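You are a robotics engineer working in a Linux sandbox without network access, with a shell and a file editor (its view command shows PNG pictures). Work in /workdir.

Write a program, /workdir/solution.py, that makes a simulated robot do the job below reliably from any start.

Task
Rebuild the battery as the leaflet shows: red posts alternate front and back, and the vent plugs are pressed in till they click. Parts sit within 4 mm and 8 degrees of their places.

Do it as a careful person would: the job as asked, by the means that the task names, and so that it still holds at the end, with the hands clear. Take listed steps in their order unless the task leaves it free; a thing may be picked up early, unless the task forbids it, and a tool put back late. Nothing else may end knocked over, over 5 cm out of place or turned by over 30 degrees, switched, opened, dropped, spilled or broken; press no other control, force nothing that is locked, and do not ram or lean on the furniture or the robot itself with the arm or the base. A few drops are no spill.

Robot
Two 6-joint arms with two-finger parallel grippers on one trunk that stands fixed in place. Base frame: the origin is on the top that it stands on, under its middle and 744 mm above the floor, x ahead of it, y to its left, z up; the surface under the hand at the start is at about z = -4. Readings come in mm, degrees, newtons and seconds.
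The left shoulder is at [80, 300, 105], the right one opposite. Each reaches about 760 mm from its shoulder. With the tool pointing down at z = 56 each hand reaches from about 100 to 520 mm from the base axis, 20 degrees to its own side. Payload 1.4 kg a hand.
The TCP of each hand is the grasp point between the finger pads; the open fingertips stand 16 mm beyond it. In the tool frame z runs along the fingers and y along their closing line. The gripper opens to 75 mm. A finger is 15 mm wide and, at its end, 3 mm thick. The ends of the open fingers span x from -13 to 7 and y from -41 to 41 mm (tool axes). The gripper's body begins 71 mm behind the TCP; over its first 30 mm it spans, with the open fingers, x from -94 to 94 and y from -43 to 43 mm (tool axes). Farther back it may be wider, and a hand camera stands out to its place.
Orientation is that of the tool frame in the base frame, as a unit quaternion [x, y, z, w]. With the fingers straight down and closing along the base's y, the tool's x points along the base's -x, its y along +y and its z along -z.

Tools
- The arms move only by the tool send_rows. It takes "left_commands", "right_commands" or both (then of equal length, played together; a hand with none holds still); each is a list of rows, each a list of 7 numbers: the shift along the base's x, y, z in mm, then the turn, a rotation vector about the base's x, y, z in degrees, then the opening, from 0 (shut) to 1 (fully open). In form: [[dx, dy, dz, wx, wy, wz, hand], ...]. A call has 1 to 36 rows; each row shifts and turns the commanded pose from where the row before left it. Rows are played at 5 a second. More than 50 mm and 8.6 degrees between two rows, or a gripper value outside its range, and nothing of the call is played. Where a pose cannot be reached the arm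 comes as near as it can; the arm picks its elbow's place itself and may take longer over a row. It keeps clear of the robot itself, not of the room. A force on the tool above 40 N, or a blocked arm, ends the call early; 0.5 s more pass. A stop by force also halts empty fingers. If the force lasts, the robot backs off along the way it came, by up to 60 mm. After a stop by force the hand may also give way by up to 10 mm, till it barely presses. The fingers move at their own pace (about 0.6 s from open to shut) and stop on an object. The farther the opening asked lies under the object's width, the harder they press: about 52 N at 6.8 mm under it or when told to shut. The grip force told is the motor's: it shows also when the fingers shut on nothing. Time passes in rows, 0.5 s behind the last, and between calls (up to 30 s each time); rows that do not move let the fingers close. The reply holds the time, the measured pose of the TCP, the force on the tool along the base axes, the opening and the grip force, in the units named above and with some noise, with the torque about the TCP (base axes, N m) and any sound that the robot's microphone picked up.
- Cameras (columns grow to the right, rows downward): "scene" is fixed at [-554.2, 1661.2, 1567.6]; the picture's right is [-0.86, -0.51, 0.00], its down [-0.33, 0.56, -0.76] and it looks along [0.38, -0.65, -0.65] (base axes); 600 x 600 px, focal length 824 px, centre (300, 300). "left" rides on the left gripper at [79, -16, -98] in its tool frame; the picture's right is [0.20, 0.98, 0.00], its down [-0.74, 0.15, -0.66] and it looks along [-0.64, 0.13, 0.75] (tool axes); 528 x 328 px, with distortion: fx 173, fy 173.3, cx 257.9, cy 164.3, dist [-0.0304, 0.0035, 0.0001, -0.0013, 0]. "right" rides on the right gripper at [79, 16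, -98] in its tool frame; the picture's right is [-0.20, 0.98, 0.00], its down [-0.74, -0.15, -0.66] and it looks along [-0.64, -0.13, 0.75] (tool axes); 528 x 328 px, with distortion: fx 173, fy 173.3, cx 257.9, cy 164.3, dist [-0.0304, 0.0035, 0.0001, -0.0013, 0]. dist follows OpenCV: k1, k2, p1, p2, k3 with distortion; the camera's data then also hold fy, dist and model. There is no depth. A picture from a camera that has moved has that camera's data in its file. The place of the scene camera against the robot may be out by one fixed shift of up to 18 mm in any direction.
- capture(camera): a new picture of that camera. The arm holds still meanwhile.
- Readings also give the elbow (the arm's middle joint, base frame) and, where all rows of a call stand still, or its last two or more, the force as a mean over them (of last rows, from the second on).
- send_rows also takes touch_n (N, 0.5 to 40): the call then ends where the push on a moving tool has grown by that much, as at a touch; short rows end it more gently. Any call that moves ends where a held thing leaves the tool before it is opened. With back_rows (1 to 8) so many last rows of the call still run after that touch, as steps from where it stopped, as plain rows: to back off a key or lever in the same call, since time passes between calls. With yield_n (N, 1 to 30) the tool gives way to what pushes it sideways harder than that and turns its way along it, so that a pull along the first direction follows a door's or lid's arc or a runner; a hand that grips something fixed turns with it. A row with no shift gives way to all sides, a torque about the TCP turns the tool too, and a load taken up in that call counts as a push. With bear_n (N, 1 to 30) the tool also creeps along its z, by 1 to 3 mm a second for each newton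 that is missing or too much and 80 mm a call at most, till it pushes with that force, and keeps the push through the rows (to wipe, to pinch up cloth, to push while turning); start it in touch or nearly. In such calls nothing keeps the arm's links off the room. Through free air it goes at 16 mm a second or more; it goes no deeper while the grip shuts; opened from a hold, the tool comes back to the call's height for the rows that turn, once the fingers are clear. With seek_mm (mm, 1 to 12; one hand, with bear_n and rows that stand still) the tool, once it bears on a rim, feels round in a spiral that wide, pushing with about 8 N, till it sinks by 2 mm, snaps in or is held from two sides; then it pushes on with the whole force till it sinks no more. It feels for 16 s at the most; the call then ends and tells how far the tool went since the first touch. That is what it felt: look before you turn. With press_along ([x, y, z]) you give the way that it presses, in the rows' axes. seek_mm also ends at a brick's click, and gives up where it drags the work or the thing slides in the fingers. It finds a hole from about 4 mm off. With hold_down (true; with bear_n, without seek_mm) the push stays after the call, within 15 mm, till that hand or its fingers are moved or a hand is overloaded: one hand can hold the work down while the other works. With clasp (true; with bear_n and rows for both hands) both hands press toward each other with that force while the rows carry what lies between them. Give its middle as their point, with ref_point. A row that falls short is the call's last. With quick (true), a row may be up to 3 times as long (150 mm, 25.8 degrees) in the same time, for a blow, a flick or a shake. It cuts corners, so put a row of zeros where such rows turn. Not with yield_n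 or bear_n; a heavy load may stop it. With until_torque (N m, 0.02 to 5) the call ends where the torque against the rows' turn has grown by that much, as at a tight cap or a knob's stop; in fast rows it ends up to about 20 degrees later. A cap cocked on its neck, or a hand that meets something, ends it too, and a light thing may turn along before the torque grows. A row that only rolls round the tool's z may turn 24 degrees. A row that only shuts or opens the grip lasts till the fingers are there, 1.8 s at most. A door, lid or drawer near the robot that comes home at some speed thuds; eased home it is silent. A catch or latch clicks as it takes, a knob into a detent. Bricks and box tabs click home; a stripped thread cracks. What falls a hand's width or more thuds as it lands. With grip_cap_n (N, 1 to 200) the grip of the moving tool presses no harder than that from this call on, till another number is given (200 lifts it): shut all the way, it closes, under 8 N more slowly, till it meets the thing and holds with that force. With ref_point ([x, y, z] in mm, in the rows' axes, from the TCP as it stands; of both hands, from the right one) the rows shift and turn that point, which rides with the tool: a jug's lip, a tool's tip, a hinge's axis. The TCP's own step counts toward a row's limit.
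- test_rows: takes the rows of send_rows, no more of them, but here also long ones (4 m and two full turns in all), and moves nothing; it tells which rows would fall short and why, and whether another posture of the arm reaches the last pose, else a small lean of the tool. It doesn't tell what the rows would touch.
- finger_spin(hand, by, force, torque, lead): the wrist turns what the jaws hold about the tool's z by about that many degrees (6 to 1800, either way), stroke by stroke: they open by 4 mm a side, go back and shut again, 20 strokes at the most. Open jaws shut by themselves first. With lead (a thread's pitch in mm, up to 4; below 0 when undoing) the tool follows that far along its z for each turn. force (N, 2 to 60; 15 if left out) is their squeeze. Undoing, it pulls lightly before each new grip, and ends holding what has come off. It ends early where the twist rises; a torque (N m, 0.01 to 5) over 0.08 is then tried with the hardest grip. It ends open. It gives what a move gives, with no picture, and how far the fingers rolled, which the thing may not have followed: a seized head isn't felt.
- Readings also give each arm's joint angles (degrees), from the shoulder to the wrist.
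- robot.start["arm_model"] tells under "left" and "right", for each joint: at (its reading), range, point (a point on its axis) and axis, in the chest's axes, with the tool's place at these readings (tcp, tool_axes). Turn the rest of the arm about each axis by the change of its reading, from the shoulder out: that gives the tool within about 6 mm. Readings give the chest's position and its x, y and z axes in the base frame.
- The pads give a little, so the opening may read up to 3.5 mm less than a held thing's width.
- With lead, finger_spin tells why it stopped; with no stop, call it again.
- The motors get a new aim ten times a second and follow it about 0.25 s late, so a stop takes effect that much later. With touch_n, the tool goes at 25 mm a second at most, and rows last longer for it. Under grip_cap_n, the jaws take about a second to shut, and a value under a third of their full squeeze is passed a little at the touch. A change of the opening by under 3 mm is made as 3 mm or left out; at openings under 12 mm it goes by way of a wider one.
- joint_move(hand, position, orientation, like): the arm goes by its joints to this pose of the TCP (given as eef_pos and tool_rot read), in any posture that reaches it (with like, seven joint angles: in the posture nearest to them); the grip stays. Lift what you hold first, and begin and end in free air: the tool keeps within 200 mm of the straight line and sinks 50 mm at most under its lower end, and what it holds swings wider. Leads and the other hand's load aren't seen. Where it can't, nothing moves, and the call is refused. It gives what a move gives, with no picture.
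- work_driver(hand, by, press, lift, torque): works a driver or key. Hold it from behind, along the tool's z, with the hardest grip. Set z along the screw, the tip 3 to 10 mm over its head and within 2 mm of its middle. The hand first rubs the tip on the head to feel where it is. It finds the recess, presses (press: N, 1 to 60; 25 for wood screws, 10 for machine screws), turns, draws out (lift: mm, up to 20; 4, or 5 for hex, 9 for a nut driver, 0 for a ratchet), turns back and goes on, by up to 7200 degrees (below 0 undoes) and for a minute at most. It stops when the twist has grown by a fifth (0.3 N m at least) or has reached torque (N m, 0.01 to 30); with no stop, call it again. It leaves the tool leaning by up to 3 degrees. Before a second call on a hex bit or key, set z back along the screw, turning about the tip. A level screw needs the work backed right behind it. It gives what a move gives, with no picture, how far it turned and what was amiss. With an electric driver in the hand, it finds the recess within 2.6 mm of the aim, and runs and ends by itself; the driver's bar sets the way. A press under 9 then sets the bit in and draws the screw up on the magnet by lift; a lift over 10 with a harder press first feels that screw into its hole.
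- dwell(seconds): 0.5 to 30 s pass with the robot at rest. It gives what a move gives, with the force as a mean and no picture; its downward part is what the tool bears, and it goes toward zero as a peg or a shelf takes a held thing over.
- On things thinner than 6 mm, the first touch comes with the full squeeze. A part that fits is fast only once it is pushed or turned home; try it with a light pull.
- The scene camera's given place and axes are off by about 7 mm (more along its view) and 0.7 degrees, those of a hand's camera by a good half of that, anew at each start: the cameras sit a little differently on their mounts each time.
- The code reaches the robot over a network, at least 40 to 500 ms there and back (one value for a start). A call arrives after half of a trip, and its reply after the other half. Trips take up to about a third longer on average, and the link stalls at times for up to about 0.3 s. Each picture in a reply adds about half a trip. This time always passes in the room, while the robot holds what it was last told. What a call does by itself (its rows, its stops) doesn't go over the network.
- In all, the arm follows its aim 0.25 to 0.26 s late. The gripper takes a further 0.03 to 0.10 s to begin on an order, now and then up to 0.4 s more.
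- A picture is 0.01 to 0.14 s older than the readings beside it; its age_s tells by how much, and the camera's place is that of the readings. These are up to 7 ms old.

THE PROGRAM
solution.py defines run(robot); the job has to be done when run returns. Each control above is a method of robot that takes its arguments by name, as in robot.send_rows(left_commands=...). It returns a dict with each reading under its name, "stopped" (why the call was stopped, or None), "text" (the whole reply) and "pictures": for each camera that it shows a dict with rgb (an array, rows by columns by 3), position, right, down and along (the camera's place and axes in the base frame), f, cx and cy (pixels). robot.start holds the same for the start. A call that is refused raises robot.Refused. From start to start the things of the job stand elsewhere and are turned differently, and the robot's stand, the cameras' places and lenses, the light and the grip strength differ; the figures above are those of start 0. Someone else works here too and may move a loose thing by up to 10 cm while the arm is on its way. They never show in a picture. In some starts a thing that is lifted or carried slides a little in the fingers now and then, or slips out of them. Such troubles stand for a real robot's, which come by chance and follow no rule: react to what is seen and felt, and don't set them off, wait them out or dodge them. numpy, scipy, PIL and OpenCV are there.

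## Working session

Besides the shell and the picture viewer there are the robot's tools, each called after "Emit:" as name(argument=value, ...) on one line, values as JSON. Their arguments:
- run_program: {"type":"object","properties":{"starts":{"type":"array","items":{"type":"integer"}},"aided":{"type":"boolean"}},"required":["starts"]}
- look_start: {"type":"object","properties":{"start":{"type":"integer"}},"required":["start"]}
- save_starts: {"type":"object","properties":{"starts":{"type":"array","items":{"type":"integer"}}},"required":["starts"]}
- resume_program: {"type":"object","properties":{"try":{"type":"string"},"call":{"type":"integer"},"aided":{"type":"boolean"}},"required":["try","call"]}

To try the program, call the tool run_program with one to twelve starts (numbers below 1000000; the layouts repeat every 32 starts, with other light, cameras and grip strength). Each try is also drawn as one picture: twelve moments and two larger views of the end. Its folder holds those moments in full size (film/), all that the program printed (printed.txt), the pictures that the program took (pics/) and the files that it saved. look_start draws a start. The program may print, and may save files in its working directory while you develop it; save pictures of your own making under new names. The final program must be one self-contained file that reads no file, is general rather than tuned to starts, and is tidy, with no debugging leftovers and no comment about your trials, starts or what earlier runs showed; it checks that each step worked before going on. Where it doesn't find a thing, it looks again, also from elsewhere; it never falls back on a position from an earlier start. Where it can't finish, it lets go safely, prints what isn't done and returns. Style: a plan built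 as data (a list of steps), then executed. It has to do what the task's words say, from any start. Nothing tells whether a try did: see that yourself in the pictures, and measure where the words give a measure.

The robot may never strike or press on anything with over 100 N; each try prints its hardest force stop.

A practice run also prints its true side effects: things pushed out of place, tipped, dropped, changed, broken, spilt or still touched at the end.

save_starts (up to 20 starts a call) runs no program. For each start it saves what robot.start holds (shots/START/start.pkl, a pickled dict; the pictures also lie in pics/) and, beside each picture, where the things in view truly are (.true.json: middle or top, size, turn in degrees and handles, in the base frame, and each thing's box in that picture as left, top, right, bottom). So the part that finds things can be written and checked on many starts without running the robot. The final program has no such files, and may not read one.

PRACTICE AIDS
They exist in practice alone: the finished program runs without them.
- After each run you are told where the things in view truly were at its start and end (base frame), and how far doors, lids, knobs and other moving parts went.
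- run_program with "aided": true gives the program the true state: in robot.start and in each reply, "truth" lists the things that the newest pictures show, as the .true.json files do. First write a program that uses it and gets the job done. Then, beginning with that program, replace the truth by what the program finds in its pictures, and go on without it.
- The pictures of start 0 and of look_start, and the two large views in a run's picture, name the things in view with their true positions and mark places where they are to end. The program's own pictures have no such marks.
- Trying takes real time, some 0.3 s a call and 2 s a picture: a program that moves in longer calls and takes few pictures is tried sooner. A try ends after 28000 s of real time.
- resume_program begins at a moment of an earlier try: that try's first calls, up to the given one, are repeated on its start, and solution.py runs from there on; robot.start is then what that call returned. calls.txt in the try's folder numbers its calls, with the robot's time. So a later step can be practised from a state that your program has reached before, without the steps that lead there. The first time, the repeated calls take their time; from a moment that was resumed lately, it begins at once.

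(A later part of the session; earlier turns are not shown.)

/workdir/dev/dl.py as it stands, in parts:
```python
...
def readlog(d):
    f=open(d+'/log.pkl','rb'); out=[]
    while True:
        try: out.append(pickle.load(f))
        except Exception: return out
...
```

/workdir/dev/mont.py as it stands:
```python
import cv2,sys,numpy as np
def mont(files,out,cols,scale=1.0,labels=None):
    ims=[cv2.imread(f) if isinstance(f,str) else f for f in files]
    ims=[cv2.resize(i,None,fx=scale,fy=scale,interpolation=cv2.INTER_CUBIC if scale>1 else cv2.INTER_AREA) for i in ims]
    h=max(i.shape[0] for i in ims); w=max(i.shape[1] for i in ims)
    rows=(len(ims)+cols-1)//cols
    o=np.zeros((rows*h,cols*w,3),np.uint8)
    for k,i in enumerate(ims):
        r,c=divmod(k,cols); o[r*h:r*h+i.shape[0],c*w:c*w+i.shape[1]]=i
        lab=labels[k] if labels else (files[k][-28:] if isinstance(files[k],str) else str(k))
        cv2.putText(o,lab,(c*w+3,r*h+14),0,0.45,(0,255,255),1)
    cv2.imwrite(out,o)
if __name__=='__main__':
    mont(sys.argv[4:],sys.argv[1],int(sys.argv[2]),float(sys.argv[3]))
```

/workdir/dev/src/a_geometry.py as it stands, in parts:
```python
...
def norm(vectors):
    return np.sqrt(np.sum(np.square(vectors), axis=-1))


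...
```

```bash
cd /workdir/dev; cat dl.py; sed -n '/^CASE_HEIGHT\|^CELLS\|^PITCH/,$p' src/c_shapes.py | head -120; grep -n "plug" ../runs/025_start12/trace.txt | cut -c1-170 | tail -50
```

```text
import os; os.environ['OPENBLAS_NUM_THREADS']='1'
import glob,pickle,json,re,time,sys,os
for _f in sorted(glob.glob('/workdir/dev/src/*.py')): exec(compile(open(_f).read(),_f,'exec'))
from mont import mont
np.set_printoptions(precision=2,suppress=True,linewidth=220)
def startof(d):
    s=int(re.search(r'start(\d+)',d).group(1)); return pickle.load(open(f'/workdir/shots/{s}/start.pkl','rb'))
def loadp(d):
    st=startof(d); cal={h:Calibration(h,st) for h in SIDE}; out=[]
    for f in sorted(glob.glob(d+'/pics/*.png'),key=lambda f:int(f.split('/')[-1].split('_')[0])):
        h=f[:-4].split('_')[-1]
        if h=='scene': continue
        p=json.load(open(f[:-3]+'json')); p['rgb']=cv2.imread(f)[...,::-1].copy()
        v=View(h,p,cal[h],0.); v.file=f; out.append(v)
    return out,cal
def truth(d):
    s=int(re.search(r'start(\d+)',d).group(1))%32; return json.load(open(f'/workdir/shots/{s}/pics/000_scene.true.json'))['things']
def loadc(d):
    vs,cal=loadp(d); Ps,err,P=pickle.load(open(d+'/cal.pkl','rb'))
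    for h in SIDE: cal[h].errors=err[h]
    for v in vs: v.pose=cal[v.hand].true_tool(v.joints)@cal[v.hand].mount
    for v,p in zip(vs,Ps): v.pose=p
    return vs,cal
def crop(rgb,x0,y0,x1,y1,s,gamma=1.0,grid=10,pts=None):
    im=cv2.resize((255*(rgb[y0:y1,x0:x1,::-1]/255.)**gamma).astype(np.uint8),None,fx=s,fy=s,interpolation=cv2.INTER_CUBIC)
    if grid:
        for x in range(-(-x0//grid)*grid,x1,grid):
            X=int((x-x0+.5)*s); cv2.putText(im,str(x),(X-10,10),0,.35,(0,255,255))
            for y in range(-(-y0//grid)*grid,y1,grid):
                Y=int((y-y0+.5)*s); cv2.circle(im,(X,Y),1,(0,255,255),-1)
                if x-x0<grid: cv2.putText(im,str(y),(0,Y+4),0,.35,(0,255,255))
    if pts is not None:
        for p in pts: cv2.circle(im,(int((p[0]-x0+.5)*s*4-2),int((p[1]-y0+.5)*s*4-2)),4,(255,0,255),-1,cv2.LINE_AA,2)
    return im
def tri(obs):
    A=np.zeros((3,3));b=np.zeros(3)
    for o,r in obs: P=np.eye(3)-np.outer(r,r);A+=P;b+=P@o
    X=np.linalg.solve(A,b); return X,np.array([norm(np.cross(X-o,r)) for o,r in obs])
def overlay(v,things,size=330,focus=None,pad=12,g=.7):
    pts=[]
    for t in things:
        P=apply(t.pose,t.shape.outline(apply(inv(t.pose),[v.pose[:3,3]])[0])[0]); pts.append(v.project(P[in_sight(v,P,things)]))
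    if focus is False: return crop(v.rgb,0,0,528,328,size/528,g,0,np.vstack(pts+[np.zeros((0,2))]))
    f=v.project(apply(things[0].pose,things[0].shape.skin[:,:3])); c=(f.min(0)+f.max(0))/2; r=min(160,int((f.max(0)-f.min(0)).max()/2+pad))
    x0=int(np.clip(c[0]-r,0,528-2*r));y0=int(np.clip(c[1]-r,0,328-2*r))
    return crop(v.rgb,x0,y0,x0+2*r,y0+2*r,size/(2*r),g,0,np.vstack(pts))
def readlog(d):
    f=open(d+'/log.pkl','rb'); out=[]
    while True:
        try: out.append(pickle.load(f))
        except Exception: return out
def told(h,r): return pose(Rotation.from_quat(r[h+'_tool_rot']).as_matrix(),r[h+'_eef_pos'])
def jr(h,r):
    j,s=r[h+'_joint angles'],SIDE[h]; return np.array([-s*j[0],j[1],j[3],j[4],s*(j[5]-90),s*j[6]])
def loadrun(d,most=9999):
    L=readlog(d); st=L[0][2]; cal={h:Calibration(h,st) for h in SIDE}; out=[]; last=dict(st)
    fs=sorted(glob.glob(d+'/pics/*.png'),key=lambda f:int(f.split('/')[-1].split('_')[0])); fs=[f for f in fs if '/000_' not in f]
    for n,kw,r in L[1:]:
        if n!='capture': last.update(r); continue
        if len(out)>=most: break
        h=kw['camera']; f=fs.pop(0); assert h in f
        p=dict(r['pictures'][h]); p['rgb']=cv2.imread(f)[...,::-1].copy()
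        v=View(h,p,cal[h],0.); v.opening=last[h+'_grip_width']; v.file=f; v.all={k:inverse(k,told(k,last)) for k in SIDE}
        if v.light is None: v.light=[o for o in out if o.hand==h][-1].light
        out.append(v)
    return out,cal
def masks(vs,cal):
    for v in vs: mask_robot(v,v.pose@inv(cal[v.hand].mount),v.opening,np.vstack([cal[h].links(v.all[h]) for h in SIDE]))
SHAPES={'lead plate pack':PACK,'battery lid':LID,'lead link':LINK,'vent plug':PLUG,'plus terminal cover':COVER}
NAME={PACK:'pack',LID:'lid',LINK:'link',PLUG:'plug',COVER:'cover',CASE:'case'}
def alltruth(d):
    out={}
    for t in truth(d)+[t for n,kw,r in readlog(d)[:98] for t in r.get('truth',[])]:
        if t['name'] in SHAPES: out[tuple(np.round(np.array(t['centre'])/1))]=t
    res=[]
    for t in out.values():
        if not any(norm(np.subtract(t['centre'],o['centre']))<3 for o in res): res.append(t)
    return res
def ds(d):
    """calibrated survey of a run"""
    if isinstance(d,int): d=DS[d]
    vs,cal=loadrun(d,64)
    if not os.path.exists(d+'/cal.pkl'):
        masks(vs,cal); t0=time.time(); calibrate(vs,cal); masks(vs,cal); dt=time.time()-t0; A=[];B=[]
        tr=alltruth(d); z0=min(t['foot_top_z'][0] for t in tr if t['tilt']==0)
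        for t in tr:
            if t['tilt']>0: continue
            T=pose(turn(2,t['yaw']+180),np.add(t['centre'],[0,0,-z0])); w=near(vs,T[:3,3],12)
            f=fit(Thing(SHAPES[t['name']],T),w,[14,8,2,1,1,3]); f=fit(f,w,[3,3,3,1,1,3])
            if f.score>.6: A.append(f.place);B.append(T[:3,3])
        A=np.array(A);B=np.array(B); a,b=(A-A.mean(0))*[1,1,0],(B-B.mean(0))*[1,1,0]; R=turn(2,np.degrees(np.arctan2(np.cross(a,b)[:,2].sum(),(a*b).sum()))); G=pose(R,(B.mean(0)-R@A.mean(0))*[1,1,0])
        print(d,'%.0fs'%dt,len(adjust.debug[1]),len(tr),len(A),'rms',np.sqrt(((apply(G,A)-B)**2).mean(0)),'G',difference(G,np.eye(4))[[0,1,5]],'zero',cal['left'].errors[9:12].round(1),cal['right'].errors[9:12].round(1),flush=True)
        pickle.dump(([v.pose for v in vs],{h:cal[h].errors for h in SIDE},shift(z=z0)@G),open(d+'/cal.pkl','wb'))
    Ps,err,G=pickle.load(open(d+'/cal.pkl','rb'))
    for h in SIDE: cal[h].errors=err[h]
    for v,p in zip(vs,Ps): v.pose=p
    masks(vs,cal)
    return vs,cal,G
def near(vs,p,n):
    ok=[v for v in vs if in_sight(v,np.array([p]),[])[0]]
    return sorted(ok,key=lambda v:norm(v.pose[:3,3]-p))[:n]
DS={int(re.search(r'start(\d+)',f).group(1)):os.path.dirname(f) for f in sorted(glob.glob('/workdir/runs/*/things.pkl'))}
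BYNAME={v:k for k,v in NAME.items()}
def things_of(s): return [Thing(BYNAME[n],p,sc) for n,p,sc in pickle.load(open(DS[s]+'/things.pkl','rb'))]
def ortho(vs,z=6,area=((-60,-700),(720,800)),cell=1.6,things=()):
    area=np.array(area,float); x,y=np.meshgrid(np.arange(area[1,0],area[0,0],-cell),np.arange(area[1,1],area[0,1],-cell),indexing='ij'); P=np.stack([x,y,0*x+z],-1).astype(np.float32)
    acc=np.zeros(P.shape,np.float32); W=np.zeros(x.shape,np.float32)
    for v in vs:
        px=v.project(P).astype(np.float32); w=cv2.remap(v.clear,px,None,0)*(250/norm(P-v.pose[:3,3]))**14
        acc+=cv2.remap(v.rgb,px,None,1)*w[...,None]; W+=w
    im=np.ascontiguousarray((255*(acc/(W[...,None]+1e-30)/255)**.8).astype(np.uint8)[...,::-1])
    for t in things:
        p=((area[1]-t.place[:2])/cell)[::-1].astype(int); cv2.circle(im,tuple(p.tolist()),int(min(t.shape.radius,40)/cell)+3,(255,0,255),1)
    return im
def snaps(d):
    f=open(d+'/snaps.pkl','rb'); out=[]
    while True:
        try: tag,n,P,fo,c,di,cl,th=pickle.load(f)
        except EOFError: return out
        out.append((tag,n,P,[Thing(BYNAME[a],b,s) for a,b,s in th]))
def trace(*a): pass
def snap(*a): pass
def miss(t): return ''
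PITCH, POST_OFFSET, CASE_HEIGHT, PACK_DEPTH = 29.0, 25.0, 90.0, 29.5
CELLS = (np.arange(6) - 2.5) * PITCH


def pack_shape():
    """A plate pack standing on end, its red post toward +y."""
    shape = Shape(5.0)
    shape.box((-11.5, -36.5, -54.0), (11.5, 36.5, 15.0), (GREY, ANY, ANY), edges=False)
    shape.box((-10.3, -37.8, -54.8), (10.3, 37.8, 17.0), ANY)
    shape.spacing = 3.0
    for y, colour in ((POST_OFFSET, RED), (-POST_OFFSET, GREY)):
        shape.box((-11.4, y - 7.0, 15.5), (11.4, y + 7.0, 22.3), colour)
        shape.round(0.0, y, 22.3, 52.5, 4.45, GREY, rims=(colour == RED, False))
        shape.round(0.0, y, 52.5, 55.0, 4.45, colour, 2.7, rims=(colour == RED, True))
    return shape.finish()


def lid_shape():
    shape = Shape(6.0)
    shape.box((-93.0, -46.5, -12.0), (93.0, 46.5, 2.0), GREY)
    for x in CELLS:
        shape.round(x, 0.0, 2.0, 12.0, 8.5, GREY)
        shape.circle(np.array([x, 0.0, 12.0]), 5.7, GREY, hole=True)
        for y in (-POST_OFFSET, POST_OFFSET):
            shape.circle(np.array([x, y, 2.0]), 5.8, GREY, hole=True)
    return shape.finish()


def link_shape():
    shape = Shape(2.5)
    shape.box((-9.0, -5.7, -5.2), (9.0, 5.7, 5.2), GREY, edges=False)
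    for side in (-1.0, 1.0):
        shape.round(side * PITCH / 2, 0.0, -5.5, 5.5, 8.0, GREY)
        for face in (-1.0, 1.0):
            shape.line((-9.0, 5.7 * side, 5.2 * face), (9.0, 5.7 * side, 5.2 * face), face * UP, (0, side, 0), GREY)
            shape.circle(np.array([side * PITCH / 2, 0.0, 5.5 * face]), 5.35, GREY, face * UP, hole=True)
    return shape.finish()


def plug_shape():
    shape = Shape(2.0)
    shape.round(0.0, 0.0, -1.3, 9.7, 8.9, YELLOW)
    shape.round(0.0, 0.0, -8.0, -1.3, 5.7, YELLOW, rims=(False, False))
    shape.round(0.0, 0.0, -10.5, -8.0, 4.6, YELLOW, 5.7, rims=(True, False))
    return shape.finish()


def cover_shape():
    shape = Shape(2.0)
    shape.round(0.0, 0.0, -10.5, 10.5, 8.9, RED)
    shape.circle(np.array([0.0, 0.0, -10.5]), 5.3, RED, -UP, hole=True)
    return shape.finish()


def case_shape():
    """The case, with its origin in the middle of its rim, cell 1 toward -x and the label toward -y."""
    shape = Shape(8.0)
    shape.box((-89.0, -43.0, -CASE_HEIGHT), (89.0, 43.0, 0.0), BLACK)
    for side in (-1.0, 1.0):
        for x in CELLS:
            shape.line((x + 13.0 * side, -39.0, 0.0), (x + 13.0 * side, 39.0, 0.0), UP, (-side, 0, 0), ANY, 1)
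            shape.line((x - 13.0, 39.2 * side, 0.0), (x + 13.0, 39.2 * side, 0.0), UP, (0, -side, 0), ANY, 1)
        shape.line((52.0 * side, -43.0, -62.0), (52.0 * side, -43.0, -23.3), (0, -1, 0), (side, 0, 0), YELLOW, 1)
        height = -42.7 + 19.4 * side
        shape.line((-52.0, -43.0, height), (52.0, -43.0, height), (0, -1, 0), side * UP, YELLOW, 1)
    x, y, z = shape.skin[:, :3].T
    shape.skin[(np.abs(x) < 52.0) & (y < -42.0) & (np.abs(z + 42.7) < 19.4), 6] = YELLOW
    return shape.finish()


PACK, LID, LINK, PLUG, COVER, CASE = pack_shape(), lid_shape(), link_shape(), plug_shape(), cover_shape(), case_shape()
9:97/64 t79   found plug [ 329.5 -109.9   19.1] 7.44 0.84 T[ 3.5 -2.1 -1.1] t0/7
10:97/64 t79   found plug [ 326.9 -150.8   18.8] 1.28 0.83 T[ 3.1 -1.2 -0.8] t0/1
11:97/64 t79   found plug [ 321.9 -230.6   18.9] 1.66 0.80 
12:97/64 t79   found plug [328.4  -4.8  10.6] 175.74 0.78 T[ 4.6 -1.2 -0.6] t180/175
13:97/64 t79   found plug [ 324.8 -190.8   18.6] 4.60 0.78 T[ 5.2 38.8 -0.6] t0/4
14:97/64 t79   found plug [ 324.5 -335.0   12.9] 169.45 0.75 
333:436/127 t810 == vent plug of cell 1 left [ 329.5 -109.9   19.1] w17 tilt 14>15 3.55 SEAT part 0>0
354:461/129 t866 DONE vent plug of cell 1
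355:461/129 t866 == vent plug of cell 2 left [ 326.9 -150.8   18.8] w17 tilt 14>14 3.98 SEAT part 0>0
375:485/131 t920 DONE vent plug of cell 2
376:485/131 t920 == vent plug of cell 3 right [ 324.8 -190.8   18.6] w17 tilt 29>30 6.07 SEAT part 0>0
394:507/133 t969 DONE vent plug of cell 3
395:507/133 t969 == vent plug of cell 4 right [ 321.9 -230.6   18.9] w17 tilt 22>22 4.55 SEAT part 0>0
414:529/135 t1010 DONE vent plug of cell 4
415:529/135 t1010 == vent plug of cell 5 right [ 324.5 -335.0   12.9] w17 tilt 29>35 4.66 relay part 180>115
417:531/136 t1021 == vent plug of cell 5 right [ 323.8 -337.7    8.1] w17 tilt 9>22 3.42 SEAT part 12>0
419:533/137 t1028 == vent plug of cell 5 right [ 324.2 -335.3   13.1] w17 tilt 33>45 7.30 relay part 168>90
421:535/138 t1041 == vent plug of cell 5 right [ 324.2 -337.3    7.9] w17 tilt 22>22 4.08 SEAT part 0>0
423:537/139 t1049 == vent plug of cell 5 right [ 323.7 -335.4   12.5] w17 tilt 22>42 4.99 relay part 179>115
432:580/155 t1136   recheck plug [328.4  -4.8  10.6] 0.73
433:580/155 t1136   found plug [429.8  18.8   8.4] 91.11 0.69 
434:580/155 t1136 == vent plug of cell 5 left [429.8  18.8   8.4] w17 tilt 15>14 1.84 relay part 90>90
446:629/171 t1244   found plug [192.6 160.3   8.5] 96.88 0.72 
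447:629/171 t1244 == vent plug of cell 5 left [192.6 160.3   8.5] w17 tilt 6>0 0.92 relay part 96>90
457:674/187 t1339   found plug [192.9 183.8  10.6] 73.64 0.67 
458:674/187 t1339 == vent plug of cell 5 left [192.9 183.8  10.6] w17 tilt 28>45 10.92 SEAT part 73>0
461:708/202 t1400   recheck plug [192.9 183.8  10.6] 0.01
462:708/202 t1400   found plug [189.6 107.7  11.2] 41.59 0.61 
463:708/202 t1400 == vent plug of cell 5 left [189.6 107.7  11.2] w17 tilt 17>15 11.94 SEAT part 41>0
472:749/217 t1486   recheck plug [327.9  -4.8  10.2] 0.72
473:749/217 t1486   recheck plug [190.5 108.2  11.0] 0.60
474:749/217 t1486   found plug [194.3 104.0  11.5] 82.10 0.72 
475:749/217 t1486 == vent plug of cell 5 right [194.3 104.0  11.5] w17 tilt 44>37 14.34 SEAT part 82>0
477:752/218 t1504 == vent plug of cell 5 left [187.1 106.7  10.9] w17 tilt 41>30 11.66 SEAT part 71>0
486:791/233 t1575   recheck plug [183.5 106.8  11.9] 0.65
487:791/233 t1575   found plug [194.8 101.8   9.7] 98.02 0.71 
488:791/233 t1575 == vent plug of cell 5 right [194.8 101.8   9.7] w17 tilt 15>7 4.47 relay part 98>90
500:837/249 t1666   found plug [128.7 -64.0   8.4] 92.11 0.71 
501:837/249 t1666 == vent plug of cell 5 right [128.7 -64.0   8.4] w17 tilt 30>60 17.41 SEAT part 90>0
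600:919/263 t1848 == vent plug of cell 5 right [230.0 120.0   8.8] w17 tilt 29>60 18.02 SEAT part 89>0
602:921/264 t1852 == vent plug of cell 5 right [237.1 116.5   8.6] w17 tilt 30>60 18.19 SEAT part 90>0
651:969/271 t1946 == vent plug of cell 5 right [328.6  -5.0  10.4] w17 tilt 44>19 11.24 relay part 179>115
662:1012/287 t2028   found plug [ 130.5 -117.8   10.1] 35.99 0.65 T[ 2.8  1.7 -1.1] t90/35
663:1012/287 t2028 == vent plug of cell 5 left [ 130.5 -117.8   10.1] w17 tilt 22>15 3.12 SEAT part 35>0
755:1088/301 t2193 == vent plug of cell 5 left [ 130.0 -120.0   10.5] w17 tilt 14>15 3.65 SEAT part 0>0
```

```bash
cd /workdir/dev; sed -n 415,502p ../runs/025_start12/trace.txt | grep -v settle | cut -c1-190; cat sn.py; cat src/e_fit.py
```

```text
529/135 t1010 == vent plug of cell 5 right [ 324.5 -335.0   12.9] w17 tilt 29>35 4.66 relay part 180>115
531/136 t1021  look 0.68 [ -0.6  -1.0   0.3 -14.3   3.4   1.1] 
531/136 t1021 == vent plug of cell 5 right [ 323.8 -337.7    8.1] w17 tilt 9>22 3.42 SEAT part 12>0
533/137 t1028  look 0.70 [-0.4 -0.7 -1.1  0.1 -3.0  0.6] 
533/137 t1028 == vent plug of cell 5 right [ 324.2 -335.3   13.1] w17 tilt 33>45 7.30 relay part 168>90
535/138 t1041  look 0.65 [-0.1 -0.5 -0.1  0.6  0.8 -0.2] 
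535/138 t1041 == vent plug of cell 5 right [ 324.2 -337.3    7.9] w17 tilt 22>22 4.08 SEAT part 0>0
537/139 t1049  look 0.68 [-1.1 -1.4 -1.4 -7.9  1.8  0.0] 
537/139 t1049 == vent plug of cell 5 right [ 323.7 -335.4   12.5] w17 tilt 22>42 4.99 relay part 179>115
539/140 t1060  look 0.81 [  0.5  -0.5   0.6 -11.3   1.3   0.0] 
541/140 t1065  at grasp [-0.3 -1.5  1.6  0.0 -0.3 -0.4]
542/140 t1067  at grasp [ 0.4 -1.1  1.2  0.1 -0.1 -0.1]
543/140 t1068  width 16.30 [-0.6 -0.4  1.4  0.2  0.3 -0.2] 49.90
547/141 t1079  held 0.71 [ 1.3 -0.4  1.7  0.9 -8.4  1.4]  16.30
549/141 t1083  put down [-1.2  0.1  1.0  0.1 -0.1  0.1] 
580/155 t1136   recheck plug [328.4  -4.8  10.6] 0.73
580/155 t1136   found plug [429.8  18.8   8.4] 91.11 0.69 
580/155 t1136 == vent plug of cell 5 left [429.8  18.8   8.4] w17 tilt 15>14 1.84 relay part 90>90
585/156 t1165  look 0.82 [ 0.2 -1.9 -0.4 -4.7 -0.5 -4.7] 
589/156 t1175  at grasp [-0.3  1.9  1.3 -0.0  0.0  0.0]
590/156 t1177  at grasp [ 1.9 -0.4  3.2 -0.3 -0.4  0.2]
591/156 t1179  at grasp [-0.1  1.0  0.2 -0.1 -0.0  0.1]
592/156 t1180  width 16.70 [-0.7  1.2 -0.4  0.0  0.1  0.1] 49.40
596/157 t1191  held 0.78 [-0.3  0.4  0.2  0.1  0.7  1.6]  16.70
598/157 t1194  put down [ 1.9  1.2  0.8  0.1 -0.4 -0.2] 
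629/171 t1244   found plug [192.6 160.3   8.5] 96.88 0.72 
629/171 t1244 == vent plug of cell 5 left [192.6 160.3   8.5] w17 tilt 6>0 0.92 relay part 96>90
634/172 t1270  look 0.92 [ 0.2 -0.5 -0.0 -6.5  3.5  1.0] 
638/172 t1280  at grasp [-0.3  0.4 -0.1 -0.1  0.1  0.2]
639/172 t1282  width 16.70 [-0.2  0.5 -0.2  0.0  0.1  0.1] 50.20
643/173 t1292  held 0.86 [-1.0  1.0  0.1  0.0 -0.6 -3.2]  16.70
645/173 t1296  put down [ 4.0  0.8  1.0  0.0 -0.2  0.2] 
674/187 t1339   found plug [192.9 183.8  10.6] 73.64 0.67 
674/187 t1339 == vent plug of cell 5 left [192.9 183.8  10.6] w17 tilt 28>45 10.92 SEAT part 73>0
678/188 t1357  look 0.01 [-1.8 -1.5 -0.0 -2.2  6.1  4.4] 
678/188 t1357 MISHAP it is not where it was
708/202 t1400   recheck plug [192.9 183.8  10.6] 0.01
708/202 t1400   found plug [189.6 107.7  11.2] 41.59 0.61 
708/202 t1400 == vent plug of cell 5 left [189.6 107.7  11.2] w17 tilt 17>15 11.94 SEAT part 41>0
713/203 t1424  look 0.56 [  1.0   0.6  -0.3 -11.0  -3.7   4.1] 
717/203 t1434  at grasp [ 0.5  1.4  2.6 -0.2 -0.1  0.2]
718/203 t1436  at grasp [-0.1  0.3 -0.0  0.3 -0.0  0.1]
719/203 t1437  width 22.00 [ 0.0 -0.0 -0.1  0.1 -0.0  0.1] 49.80
719/203 t1437 MISHAP the fingers did not close on it
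749/217 t1486   recheck plug [327.9  -4.8  10.2] 0.72
749/217 t1486   recheck plug [190.5 108.2  11.0] 0.60
749/217 t1486   found plug [194.3 104.0  11.5] 82.10 0.72 
749/217 t1486 == vent plug of cell 5 right [194.3 104.0  11.5] w17 tilt 44>37 14.34 SEAT part 82>0
752/218 t1504  look 0.84 [-7.2  2.7 -0.6  2.8 10.7 -3.3] T[ 7.3 -2.5 -2.0] t90/71
752/218 t1504 == vent plug of cell 5 left [187.1 106.7  10.9] w17 tilt 41>30 11.66 SEAT part 71>0
755/219 t1516  look 0.82 [-3.6  0.1  1.0  2.1  5.7  0.3] 
759/219 t1526  at grasp [ 0.6 -0.3  1.8 -0.2  0.0  0.1]
760/219 t1528  at grasp [ 0.9  0.8 -0.8 -0.0 -0.0  0.2]
761/219 t1529  width 0.00 [ 0.8 -1.0  1.7 -0.3 -0.2  0.1] 39.20
761/219 t1529 MISHAP the fingers did not close on it
791/233 t1575   recheck plug [183.5 106.8  11.9] 0.65
791/233 t1575   found plug [194.8 101.8   9.7] 98.02 0.71 
791/233 t1575 == vent plug of cell 5 right [194.8 101.8   9.7] w17 tilt 15>7 4.47 relay part 98>90
794/234 t1591  look 0.81 [-0.9  0.2 -0.1  2.1  7.1  1.4] 
798/234 t1601  at grasp [ 0.7  2.4  3.9  0.7 -0.2  0.1]
799/234 t1602  at grasp [-1.2 -1.2  1.2 -0.0  0.0 -0.0]
800/234 t1604  width 16.30 [-0.6 -1.5  0.8 -0.0  0.2 -0.0] 49.40
804/235 t1615  held 0.78 [-0.3  2.2  2.2  0.1  1.2 -2.5] T[-0.7  0.0  1.9] t91/91 16.30
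806/235 t1619  put down [ 0.7  0.0  2.2  0.0  0.1 -0.1] T[-1.0 -0.1  3.1] t89/90
837/249 t1666   recheck cover [259.3 -73.4  17.1] 0.81
837/249 t1666   found plug [128.7 -64.0   8.4] 92.11 0.71 
837/249 t1666 == vent plug of cell 5 right [128.7 -64.0   8.4] w17 tilt 30>60 17.41 SEAT part 90>0
840/250 t1683  look 0.80 [ 0.6 -0.3  0.3  0.7  1.0 -1.3] 
from dl import *
d=glob.glob('/workdir/runs/'+sys.argv[1])[0]; lo,hi=int(sys.argv[2]),int(sys.argv[3]); full=len(sys.argv)>4
f=open(d+'/snaps.pkl','rb'); ims=[];lab=[]
fs=sorted(glob.glob(d+'/pics/*.png'),key=lambda f:int(f.split('/')[-1].split('_')[0])); fs=[f for f in fs if '/000_' not in f]
while True:
    try: tag,n,P,fo,c,di,cl,th=pickle.load(f)
    except EOFError: break
    if not lo<=n<=hi: continue
    v=View.__new__(View); v.pose,v.focal,v.centre,v.distortion=P,fo,c,di; v.rgb=cv2.imread(fs[n-1])[...,::-1].copy(); v.clear=np.unpackbits(cl).reshape(328,528)
    T=[Thing(BYNAME[a],b,s) for a,b,s in th]
    ims.append(overlay(v,T,600,False) if full else overlay(v,T,300,pad=22)); lab.append('%d %s '%(n,tag)+' '.join('%.2f'%t.score for t in T[:2]))
mont(ims,'/workdir/view/a.png',3 if full else 6,1,lab)

# --------------------------------------------------------------------------------------------------
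# Fitting shapes to pictures
# --------------------------------------------------------------------------------------------------


@dataclass(eq=False)
class Thing:
    shape: Shape
    pose: np.ndarray
    score: float = 0.0
    failures: list = field(default_factory=list)

    @property
    def place(self):
        return self.pose[:3, 3]


def in_sight(view, points, things):
    """Which points (base frame) show in the view, given the things that may stand in the way."""
    eye = view.pose[:3, 3]
    shown = sample(view.clear, view.project(points), cv2.INTER_NEAREST) > 0
    sight, depth = unit(points - eye), norm(points - eye)
    for thing in things:
        centre = thing.place - eye
        along = np.clip(sight @ centre, 0.0, depth)
        near = np.flatnonzero(shown & (norm(sight * along[:, None] - centre) < thing.shape.radius + 1.0))
        if len(near):
            local = apply(inv(thing.pose), np.vstack([eye, points[near]]))
            shown[near] = ~thing.shape.hides(local[0], local[1:])
    return shown


def silhouette(view, things):
    """The pixels that the things cover."""
    covered = np.zeros_like(view.clear)
    for thing in things:
        for corners in thing.shape.hulls:
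            corners = apply(thing.pose, corners)
            if ((corners - view.pose[:3, 3]) @ view.pose[:3, 2]).min() > 5.0:
                cv2.fillConvexPoly(covered, cv2.convexHull(np.round(view.project(corners)).astype(np.int32)), 1)
    return cv2.dilate(covered, np.ones((3, 3)))


def edge_clues(view, thing, others, spread, limit):
    """For the thing's visible edge points: how they move across the edge (px) with its pose, and the
    offsets and strengths of the likeliest edges that the picture shows near each."""
    points, tangents, outward, colours, darker = thing.shape.outline(apply(inv(thing.pose), [view.pose[:3, 3]])[0])
    rot = thing.pose[:3, :3]
    points = apply(thing.pose, points)
    pick = np.flatnonzero(in_sight(view, points, [thing, *others]))
    pick = pick[np.unique(np.linspace(0, len(pick) - 1, min(limit, len(pick))).astype(int))]
    if len(pick) < 4:
        return None
    points, colours, darker = points[pick], colours[pick], darker[pick]
    steps = np.stack([0 * points, tangents[pick] @ rot.T, unit(outward[pick]) @ rot.T, *(0 * points + a for a in np.eye(3))])
    moved = view.project(points + 0.1 * steps)
    pixels, moved = moved[0], 10.0 * (moved[1:] - moved[0])
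    along = unit(moved[0])
    across = along[:, ::-1] * [1, -1]
    across *= np.where(np.sum(across * moved[1], 1) < 0, -1, 1)[:, None]
    by_shift = np.sum(moved[2:] * across, 2).T
    slopes = np.hstack([by_shift, np.radians(np.cross(points - thing.place, by_shift))])

    reaches = np.clip(2.5 * norm(slopes @ spread), 2.0, 24.0) + 2.0
    reach = np.percentile(reaches, 95)
    pitch = 0.5 if reach < 9.0 else 1.0
    offsets = np.arange(-round(reach / pitch), round(reach / pitch) + 1) * pitch
    lines = pixels[:, None] + offsets[:, None] * across[:, None]
    profile = np.mean([sample(view.rgb, lines + side * along[:, None]) for side in (-0.8, 0.0, 0.8)], 0, np.float32)
    change = ndimage.gaussian_filter1d(profile, 0.55 / pitch, axis=1, order=1, mode="nearest") / pitch
    lighter = change.mean(2)
    steepness = np.sqrt(lighter ** 2 + 1.5 * np.sum((change - lighter[..., None]) ** 2, 2))
    before, here, after = steepness[:, :-2], steepness[:, 1:-1], steepness[:, 2:]
    peak = (here > before) & (here >= after) & (sample(view.clear, lines[:, 1:-1], cv2.INTER_NEAREST) > 0)
    row, column = np.nonzero(peak)
    inside = profile[row, np.maximum(column + 1 - round(1.5 / pitch), 0)]
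    match = colour_classes(inside, view.light)[np.arange(len(row)), colours[row]]
    contrast = (here[peak] / (1.5 + 0.03 * profile[row, column + 1].mean(1))) ** 2
    strength = np.zeros_like(here)
    strength[peak] = (contrast / (1.0 + contrast) * (0.25 + 0.75 * match)
                      * np.where(darker[row] * lighter[row, column + 1] > 0, 0.3, 1.0))
    places = offsets[1:-1] + pitch * np.clip(0.5 * (before - after) / np.minimum(before + after - 2 * here, -1e-6), -1, 1)
    best = np.argsort(-strength / (1.0 + 0.6 * (places / reaches[:, None]) ** 2), axis=1)[:, :5]
    weight = np.minimum(norm(moved[0]) / norm(by_shift), 1.0)
    return slopes, np.take_along_axis(places, best, 1), np.take_along_axis(strength, best, 1), weight


def fit(thing, views, spread, others=(), limit=450):
    """The thing moved to where its edges best meet those in the views, with the share that does as score.

    spread holds the standard deviations of its pose: six in base axes, or the columns of a matrix."""
    spread = np.diag(spread) if np.ndim(spread) == 1 else spread
    found, state = Thing(thing.shape, thing.pose), np.zeros(spread.shape[1])
    chance = np.random.default_rng(0)
    for share, draws in ((1.0, 500), (0.3, 100), (0.0, 1)):
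        clues = [edge_clues(view, found, others, share * spread, max(60, limit // len(views))) for view in views]
        if not any(clues):
            return Thing(thing.shape, thing.pose)
        slopes, places, strengths, weights = (np.concatenate(c).astype(np.float32) for c in zip(*filter(None, clues)))
        slopes = slopes @ spread.astype(np.float32)
        places, strengths = (places + (slopes @ state)[:, None]).T[:, None].astype(np.float32), strengths.T[:, None]
        weights *= min(1.0, 60.0 / weights.sum())

        def agreement(states, blur):
            misses = places - (states @ slopes.T).astype(np.float32)
            return strengths * np.exp(np.maximum(-0.5 * (misses / np.float32(blur)) ** 2, -30.0))

        def merit(states, blur):
            return agreement(states, blur).max(0) @ weights - 0.3 * np.sum(states ** 2, 1)

        blur = float(np.clip(0.45 * share * np.median(norm(slopes)), 0.8, 3.0))
        states = state + share * chance.normal(size=(draws, len(state))) * np.linspace(0, 1.7, draws)[:, None] ** 0.5
        states = states[np.argsort(-merit(states, blur))[:10]]
        for blur in np.geomspace(blur, 0.6, 9):
            votes = agreement(states, blur)
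            aims = np.sum(votes ** 2 * places, 0) / (np.sum(votes ** 2, 0) + 1e-12)
            pulls = (votes.max(0) * weights / blur ** 2)[:, None, :] * slopes.T
            states = np.linalg.solve(pulls @ slopes + 0.6 * np.eye(len(state)), pulls @ aims[..., None])[..., 0]
        state = states[np.argmax(merit(states, 0.8))]
        found = Thing(thing.shape, nudged(thing.pose, spread @ state),
                      float(agreement(state[None], 0.9).max(0)[0] @ weights / weights.sum()))
    return found


def search(thing, views, spread, others=(), good=0.62, starts=8):
    """Like fit, but tried again from poses round about until the score is good, and polished."""
    spread = np.diag(spread) if np.ndim(spread) == 1 else spread
    best, chance = fit(thing, views, spread, others), np.random.default_rng(1)
    for k in range(starts):
        if best.score < good:
            start = nudged(thing.pose, spread @ chance.normal(size=spread.shape[1]) * (0.6 + 0.15 * k))
            best = max(best, fit(Thing(thing.shape, start), views, spread, others), key=lambda each: each.score)
    return max(best, fit(best, views, 0.5 * spread, others), key=lambda each: each.score - 0.03 * (each is best))


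def colour_match(thing, views, others=()):
    """The share of the thing's visible skin that has the right colour, each colour weighing alike."""
    skin = thing.shape.skin
    points, normals = apply(thing.pose, skin[:, :3]), skin[:, 3:6] @ thing.pose[:3, :3].T
    colours, right, seen = skin[:, 6].astype(int), np.zeros(8), np.zeros(8)
    for view in views:
        facing = np.sum(unit(view.pose[:3, 3] - points) * normals, 1)
        pick = np.flatnonzero(facing > 0.15)
        pick = pick[in_sight(view, points[pick], [thing, *others])]
        classes = colour_classes(sample(view.rgb, view.project(points[pick])), view.light)
        right += np.bincount(colours[pick], facing[pick] * classes[np.arange(len(pick)), colours[pick]], 8)
        seen += np.bincount(colours[pick], facing[pick], 8)
    return float(np.sum(right / np.sqrt(seen + 1e-6)) / max(np.sqrt(seen).sum(), 1.0))
```

```bash
cd /workdir/dev; python3 sn.py ../runs/025_start12 136 235 >/dev/null 2>&1; ls -la ../view/a.png
```

```text
-rw-r--r-- 1 agent agent 1218818 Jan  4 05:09 ../view/a.png
```

View /workdir/view/a.png

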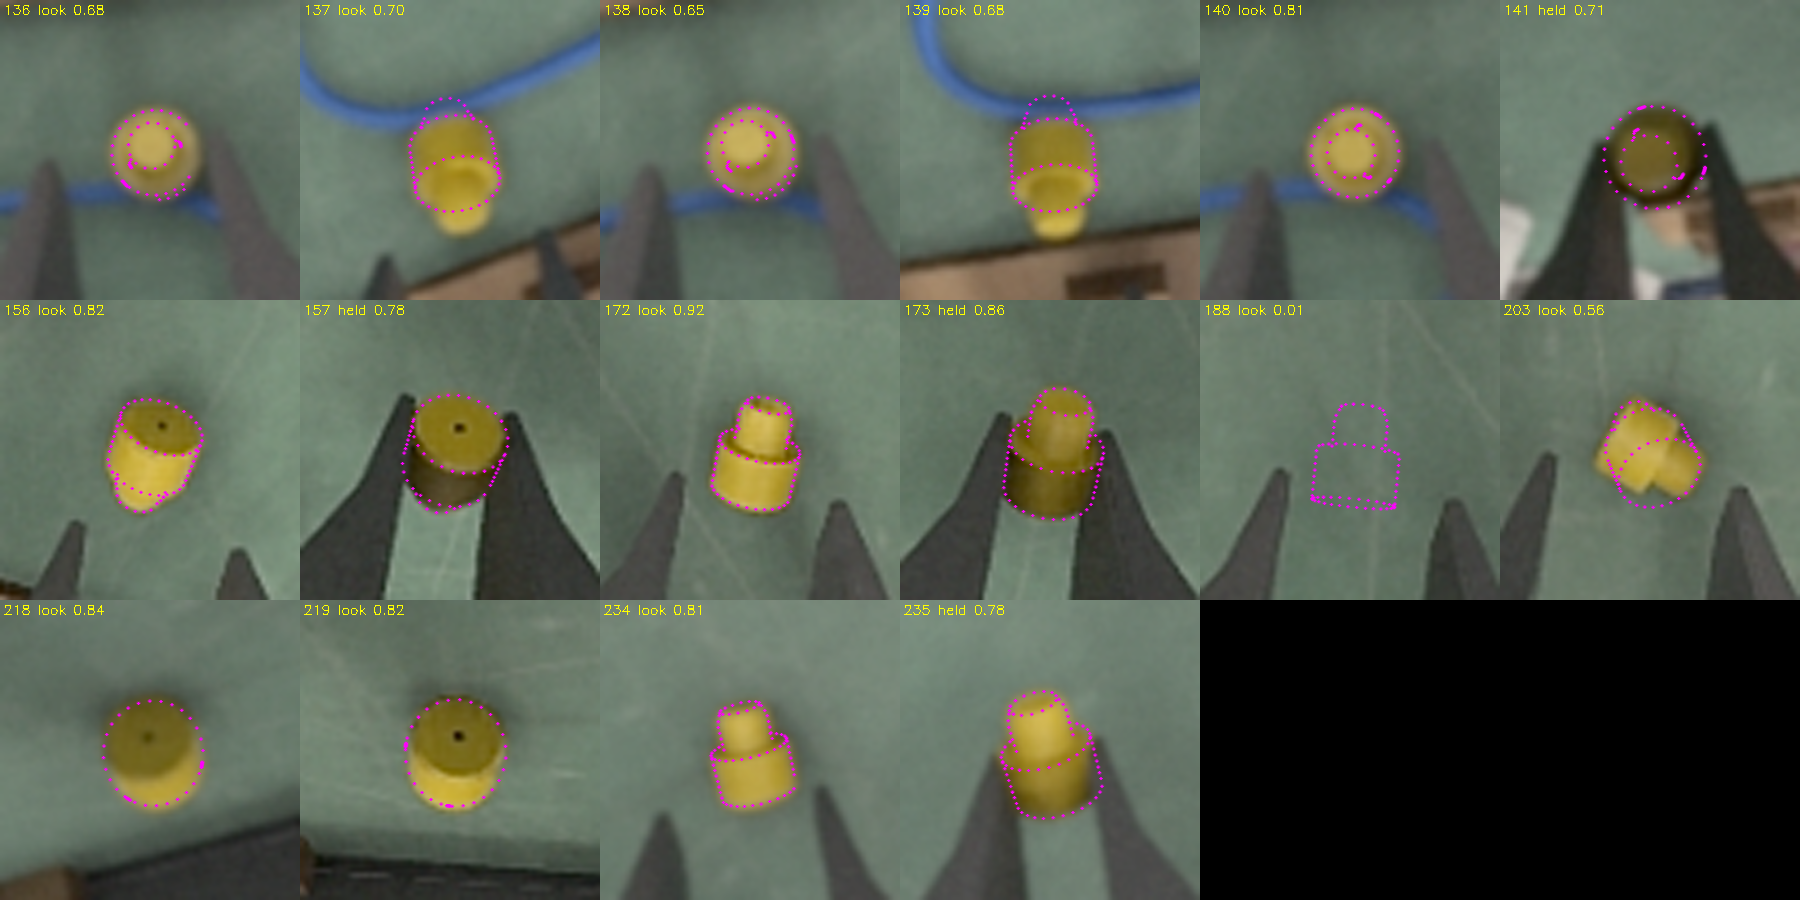

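```bash
cd /workdir/dev; sed -n 502,560p ../runs/025_start12/trace.txt | grep -v settle | cut -c1-150; sed -n '/^class Shape/,/^PITCH/p' src/c_shapes.py
```

```text
840/250 t1683  look 0.80 [ 0.6 -0.3  0.3  0.7  1.0 -1.3] 
844/250 t1693  at grasp [-0.0 -0.1  0.6  0.1  0.0 -0.0]
845/250 t1694  width 16.30 [ 0.3  0.2  0.6  0.2  0.0 -0.0] 49.60
850/251 t1706  held 0.58 [-1.6  0.4  1.6 -0.2 -5.1 -0.3]  16.30
850/251 t1706  base 0.79 [-1.4  0.1 -1.0 -0.0 -0.3 -0.2]
854/251 t1716  lowered -1.00 [ 2.0 -0.6  9.9  0.8 -1.0 -0.4]
854/251 t1716  caught [0.0 0.0] [ 2.0 -0.6  8.9] [ 1.5 -0.3]
856/252 t1718  held 0.65 [-0.4  0.2  0.0  0.3  0.2 -1.1]  16.30
856/252 t1718  base 0.68 [-0.6 -0.4 -1.1 -0.0 -0.1 -0.1]
859/252 t1726  lowered -1.00 [ 3.3  1.1 10.3  1.1 -1.2 -0.3]
859/252 t1726  caught [-1.8  0.3] [1.5 1.4 9.3] [ 2.3 -0.5]
861/253 t1728  held 0.66 [ 0.0 -0.0  0.1  0.1  0.2 -0.3]  16.30
861/253 t1728  base 0.69 [-0.4 -0.5 -1.1  0.0 -0.1 -0.1]
865/253 t1738  lowered -1.00 [ 2.2  1.1 10.1  0.9 -1.2 -0.1]
865/253 t1738  caught [-3.0  0.5] [-0.8  1.5  9.1] [ 1.9 -0.4]
867/254 t1740  held 0.68 [-0.0 -0.0  0.0 -0.0 -0.4  0.1]  16.30
867/254 t1740  base 0.68 [-0.9  0.2 -1.2  0.0 -0.0  0.2]
869/254 t1746  lowered -1.00 [ 2.6  1.0 10.3  0.6 -1.1 -0.0]
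869/254 t1746  caught [-2.6 -0.9] [0.0 0.1 9.3] [ 2.3 -0.5]
871/255 t1748  held 0.68 [-0.1 -0.0  0.1  0.0 -0.3 -0.2]  16.30
871/255 t1748  base 0.69 [-0.2 -0.2 -1.2  0.0 -0.0  0.3]
875/255 t1758  lowered -1.00 [ 1.3 -0.5 10.4  0.8 -1.0 -0.2]
875/255 t1758  caught [-3.6 -0.5] [-2.3 -0.9  9.4] [ 2.5 -0.5]
877/256 t1761  held 0.65 [ 0.0  0.1 -0.1  0.1  0.1 -0.2]  16.30
877/256 t1761  base 0.68 [-0.8 -0.1 -1.3  0.0 -0.0  0.3]
880/256 t1768  lowered -1.00 [ 2.0  0.9 10.6  0.8 -1.3 -0.3]
880/256 t1768  caught [-4.5  1.1] [-2.4  2.0  9.6] [ 2.9 -0.6]
882/257 t1771  held 0.70 [ 0.0 -0.0 -0.2  0.0  0.2 -0.1]  16.30
882/257 t1771  base 0.66 [-0.2 -0.1 -0.9  0.0 -0.0  0.2]
886/257 t1781  lowered -1.00 [ 3.1  0.5 10.3  0.7 -1.1 -0.3]
886/257 t1781  caught [-5.1  0.2] [-2.0  0.7  9.3] [ 2.2 -0.4]
class Shape:
    """A rigid thing made of boxes and round pieces, with the edges and colours that show in pictures."""

    def __init__(self, spacing):
        self.spacing = spacing
        self.solids = np.zeros((0, 12, 4))
        self.edges = np.zeros((0, 14))
        self.rounds = np.zeros((0, 5))
        self.skin = np.zeros((0, 7))
        self.hulls, self.radius = [], 0.0

    def _steps(self, low, high, spacing=None):
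        count = max(1, round(abs(high - low) / (spacing or self.spacing)))
        return low + (np.arange(count) + 0.5) * (high - low) / count

    def _add(self, table, *columns):
        count = max(len(np.atleast_2d(column)) for column in columns)
        rows = np.hstack([np.broadcast_to(c, (count, np.atleast_2d(c).shape[1])) for c in columns])
        setattr(self, table, np.vstack([getattr(self, table), rows]))

    def _spokes(self, radius):
        angles = self._steps(0.0, 2 * np.pi, min(self.spacing / radius, 0.6))
        return np.column_stack([np.cos(angles), np.sin(angles), 0 * angles])

    def line(self, start, end, face, beyond, colour, darker=0):
        """An edge of a face; darker is 1 where it is darker beyond the edge, -1 where it is lighter."""
        start, along = np.array(start, float), np.subtract(end, start)
        self._add("edges", start + self._steps(0.0, norm(along))[:, None] * unit(along), unit(along), face, beyond,
                  colour, darker)

    def circle(self, centre, radius, colour, face=UP, hole=False):
        spokes = self._spokes(radius)
        self._add("edges", centre + radius * spokes, np.cross(UP, spokes), face, -spokes if hole else spokes,
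                  colour, int(hole))
        if hole:
            self.skin = self.skin[norm(self.skin[:, :3] - centre) > radius + 0.5]

    def box(self, low, high, colours, edges=True):
        """A box; colours is one colour, or those of the faces across x, y and z."""
        ends, colours, axes = np.array([low, high], float), np.broadcast_to(colours, 3), np.eye(3)
        planes = np.column_stack([np.vstack([-axes, axes]), np.concatenate([-ends[0], ends[1]])])
        self.solids = np.vstack([self.solids, [np.tile(planes, (2, 1))]])
        self.hulls.append(np.stack(np.meshgrid(*ends.T), -1).reshape(-1, 3))
        for a, b, c in ((0, 1, 2), (1, 2, 0), (2, 0, 1)):
            for i in (0, 1):
                face = (2 * i - 1) * axes[a]
                u, v = np.meshgrid(*(self._steps(*ends[:, k], 1.5 * self.spacing) for k in (b, c)))
                self._add("skin", ends[i, a] * axes[a] + u.reshape(-1, 1) * axes[b] + v.reshape(-1, 1) * axes[c],
                          face, colours[a])
                for j in (0, 1) if edges else ():
                    corner = ends[i, a] * axes[a] + ends[j, b] * axes[b]
                    self.line(corner + ends[0, c] * axes[c], corner + ends[1, c] * axes[c], face,
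                              (2 * j - 1) * axes[b], max(colours[a], colours[b]))

    def round(self, x, y, low, high, radius, colour, top_radius=None, rims=(True, True)):
        """An upright cylinder or cone; rims tells whether its lower and upper rim show as edges."""
        top_radius = radius if top_radius is None else top_radius
        slope = (radius - top_radius) / (high - low)
        sides = unit(turn(2, np.arange(10) * 36.0)[..., 0] + slope * UP)
        planes = np.column_stack([sides, sides @ [x, y, low] + 0.97 * radius * norm(sides[:, :2])])
        self.solids = np.vstack([self.solids, [np.vstack([planes, [0, 0, -1, -low], [0, 0, 1, high]])]])
        spokes = self._spokes(radius)
        self.hulls.append(np.vstack([[x, y, low] + radius * spokes, [x, y, high] + top_radius * spokes]))
        for z in self._steps(low, high, 0.7 * self.spacing):
            self._add("rounds", [x, y, z], radius - slope * (z - low), colour)
        for z in self._steps(low, high):
            self._add("skin", [x, y, z] + (radius - slope * (z - low)) * spokes[::2], spokes[::2], colour)
        for z, size, face, shows in ((low, radius, -UP, rims[0]), (high, top_radius, UP, rims[1])):
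            self._add("skin", [x, y, z] + 0.8 * size * spokes[::2], face, colour)
            if shows:
                self.circle(np.array([x, y, z]), size, colour, face)

    def wedge(self, corners):
        """A solid with eight corners that only hides what is behind it."""
        self.solids = np.vstack([self.solids, [np.resize(ConvexHull(corners).equations * [1, 1, 1, -1], (12, 4))]])
        self.hulls.append(corners)
        self.radius = max(self.radius, norm(corners).max())

    def finish(self):
        """Drops the skin that lies inside the thing and notes its extent."""
        lifted = self.skin[:, :3] + 0.5 * self.skin[:, 3:6]
        self.skin = self.skin[self.distance(lifted) > 0.0]
        points = np.vstack([self.skin[:, :3], self.edges[:, :3]])
        self.low, self.high, self.radius = points.min(0), points.max(0), norm(points).max()
        return self

    def distance(self, points):
        """A lower bound of how far points (n x 3, in the thing's axes) lie outside it."""
        return (points @ self.solids[:, :, :3].transpose(0, 2, 1) - self.solids[:, None, :, 3]).max(2).min(0)

    def hides(self, eye, points):
        """Which points cannot be seen from the eye because of this thing (all in its own axes)."""
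        normals, offsets = self.solids[:, :, :3], self.solids[:, :, 3] - 0.4
        rate = (points - eye).astype(np.float32) @ normals.transpose(1, 2, 0).astype(np.float32)
        crossing = (offsets - normals @ eye).T[:, None, :].astype(np.float32) / np.where(rate == 0, 1e-9, rate)
        enter = np.where(rate < 0, crossing, 0.0).max(0)
        return (enter < np.minimum(np.where(rate >= 0, crossing, 1.0).min(0), 1.0)).any(1)

    def outline(self, eye):
        """Edge points that face the eye: places, tangents, outward directions, colours, darker flags."""
        edges, rounds = self.edges, self.rounds
        sight = unit(eye - edges[:, :3])
        first, second = np.sum(sight * edges[:, 6:9], 1), np.sum(sight * edges[:, 9:12], 1)
        outward = (first[:, None] * edges[:, 9:12] * (first > 0)[:, None]
                   + np.where(first > 0, 0.0, second)[:, None] * edges[:, 6:9])
        shown = (first > 0.08) | ((second > 0.08) & (edges[:, 13] == 0))
        flat = (eye - rounds[:, :3]) * [1, 1, 0]
        near = np.minimum(rounds[:, 3] / np.maximum(norm(flat), 1e-6), 1.0)[:, None]
        side = np.sqrt(1 - near ** 2) * np.cross(UP, unit(flat))
        spokes = np.vstack([near * unit(flat) + side, near * unit(flat) - side])
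        rounds = np.vstack([rounds, rounds])
        return (np.vstack([edges[shown, :3], rounds[:, :3] + rounds[:, 3:4] * spokes]),
                np.vstack([edges[shown, 3:6], np.broadcast_to(UP, spokes.shape)]),
                np.vstack([outward[shown], spokes]),
                np.concatenate([edges[shown, 12], rounds[:, 4]]).astype(int),
                np.concatenate([edges[shown, 13], np.zeros(len(rounds))]))



PITCH, POST_OFFSET, CASE_HEIGHT, PACK_DEPTH = 29.0, 25.0, 90.0, 29.5
```

```bash
cd /workdir/dev; cat > q41.py <<'E'
from dl import *
L=readlog('/workdir/runs/'+sys.argv[1]); lo,hi=int(sys.argv[2]),int(sys.argv[3]); last=None
for k,(n,kw,r) in enumerate(L[lo:hi],lo):
    for t in r.get('truth') or []:
        if sys.argv[4] in t['name'] and 20<t['tilt']<160:
            c=np.array(t['centre'])
            if last is None or norm(c-last)>1: print(k,n,r.get('clock'),c,t['tilt'],t['yaw']); last=c
E
python3 q41.py 025_start12 545 1020 plug | cut -c1-100 | head -70
```

```text
752 capture None [199. 104.   8.] 90 -108.0
804 capture None [134. -59.  34.] 91 60.0
805 send_rows 1616.2 [132. -60.  25.] 90 57.0
806 send_rows 1618.6 [133. -60.  11.] 89 56.0
807 send_rows 1619.9 [132. -64.   8.] 90 57.0
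978 send_rows 1970.6 [ 137. -121.   35.] 116 -57.0
979 send_rows 1972.8 [ 134. -123.   32.] 115 -57.0
981 send_rows 1974.2 [ 135. -121.   26.] 116 -54.0
982 send_rows 1976.8 [ 134. -122.   11.] 116 -53.0
983 send_rows 1978.1 [ 137. -117.    8.] 90 -65.0
```

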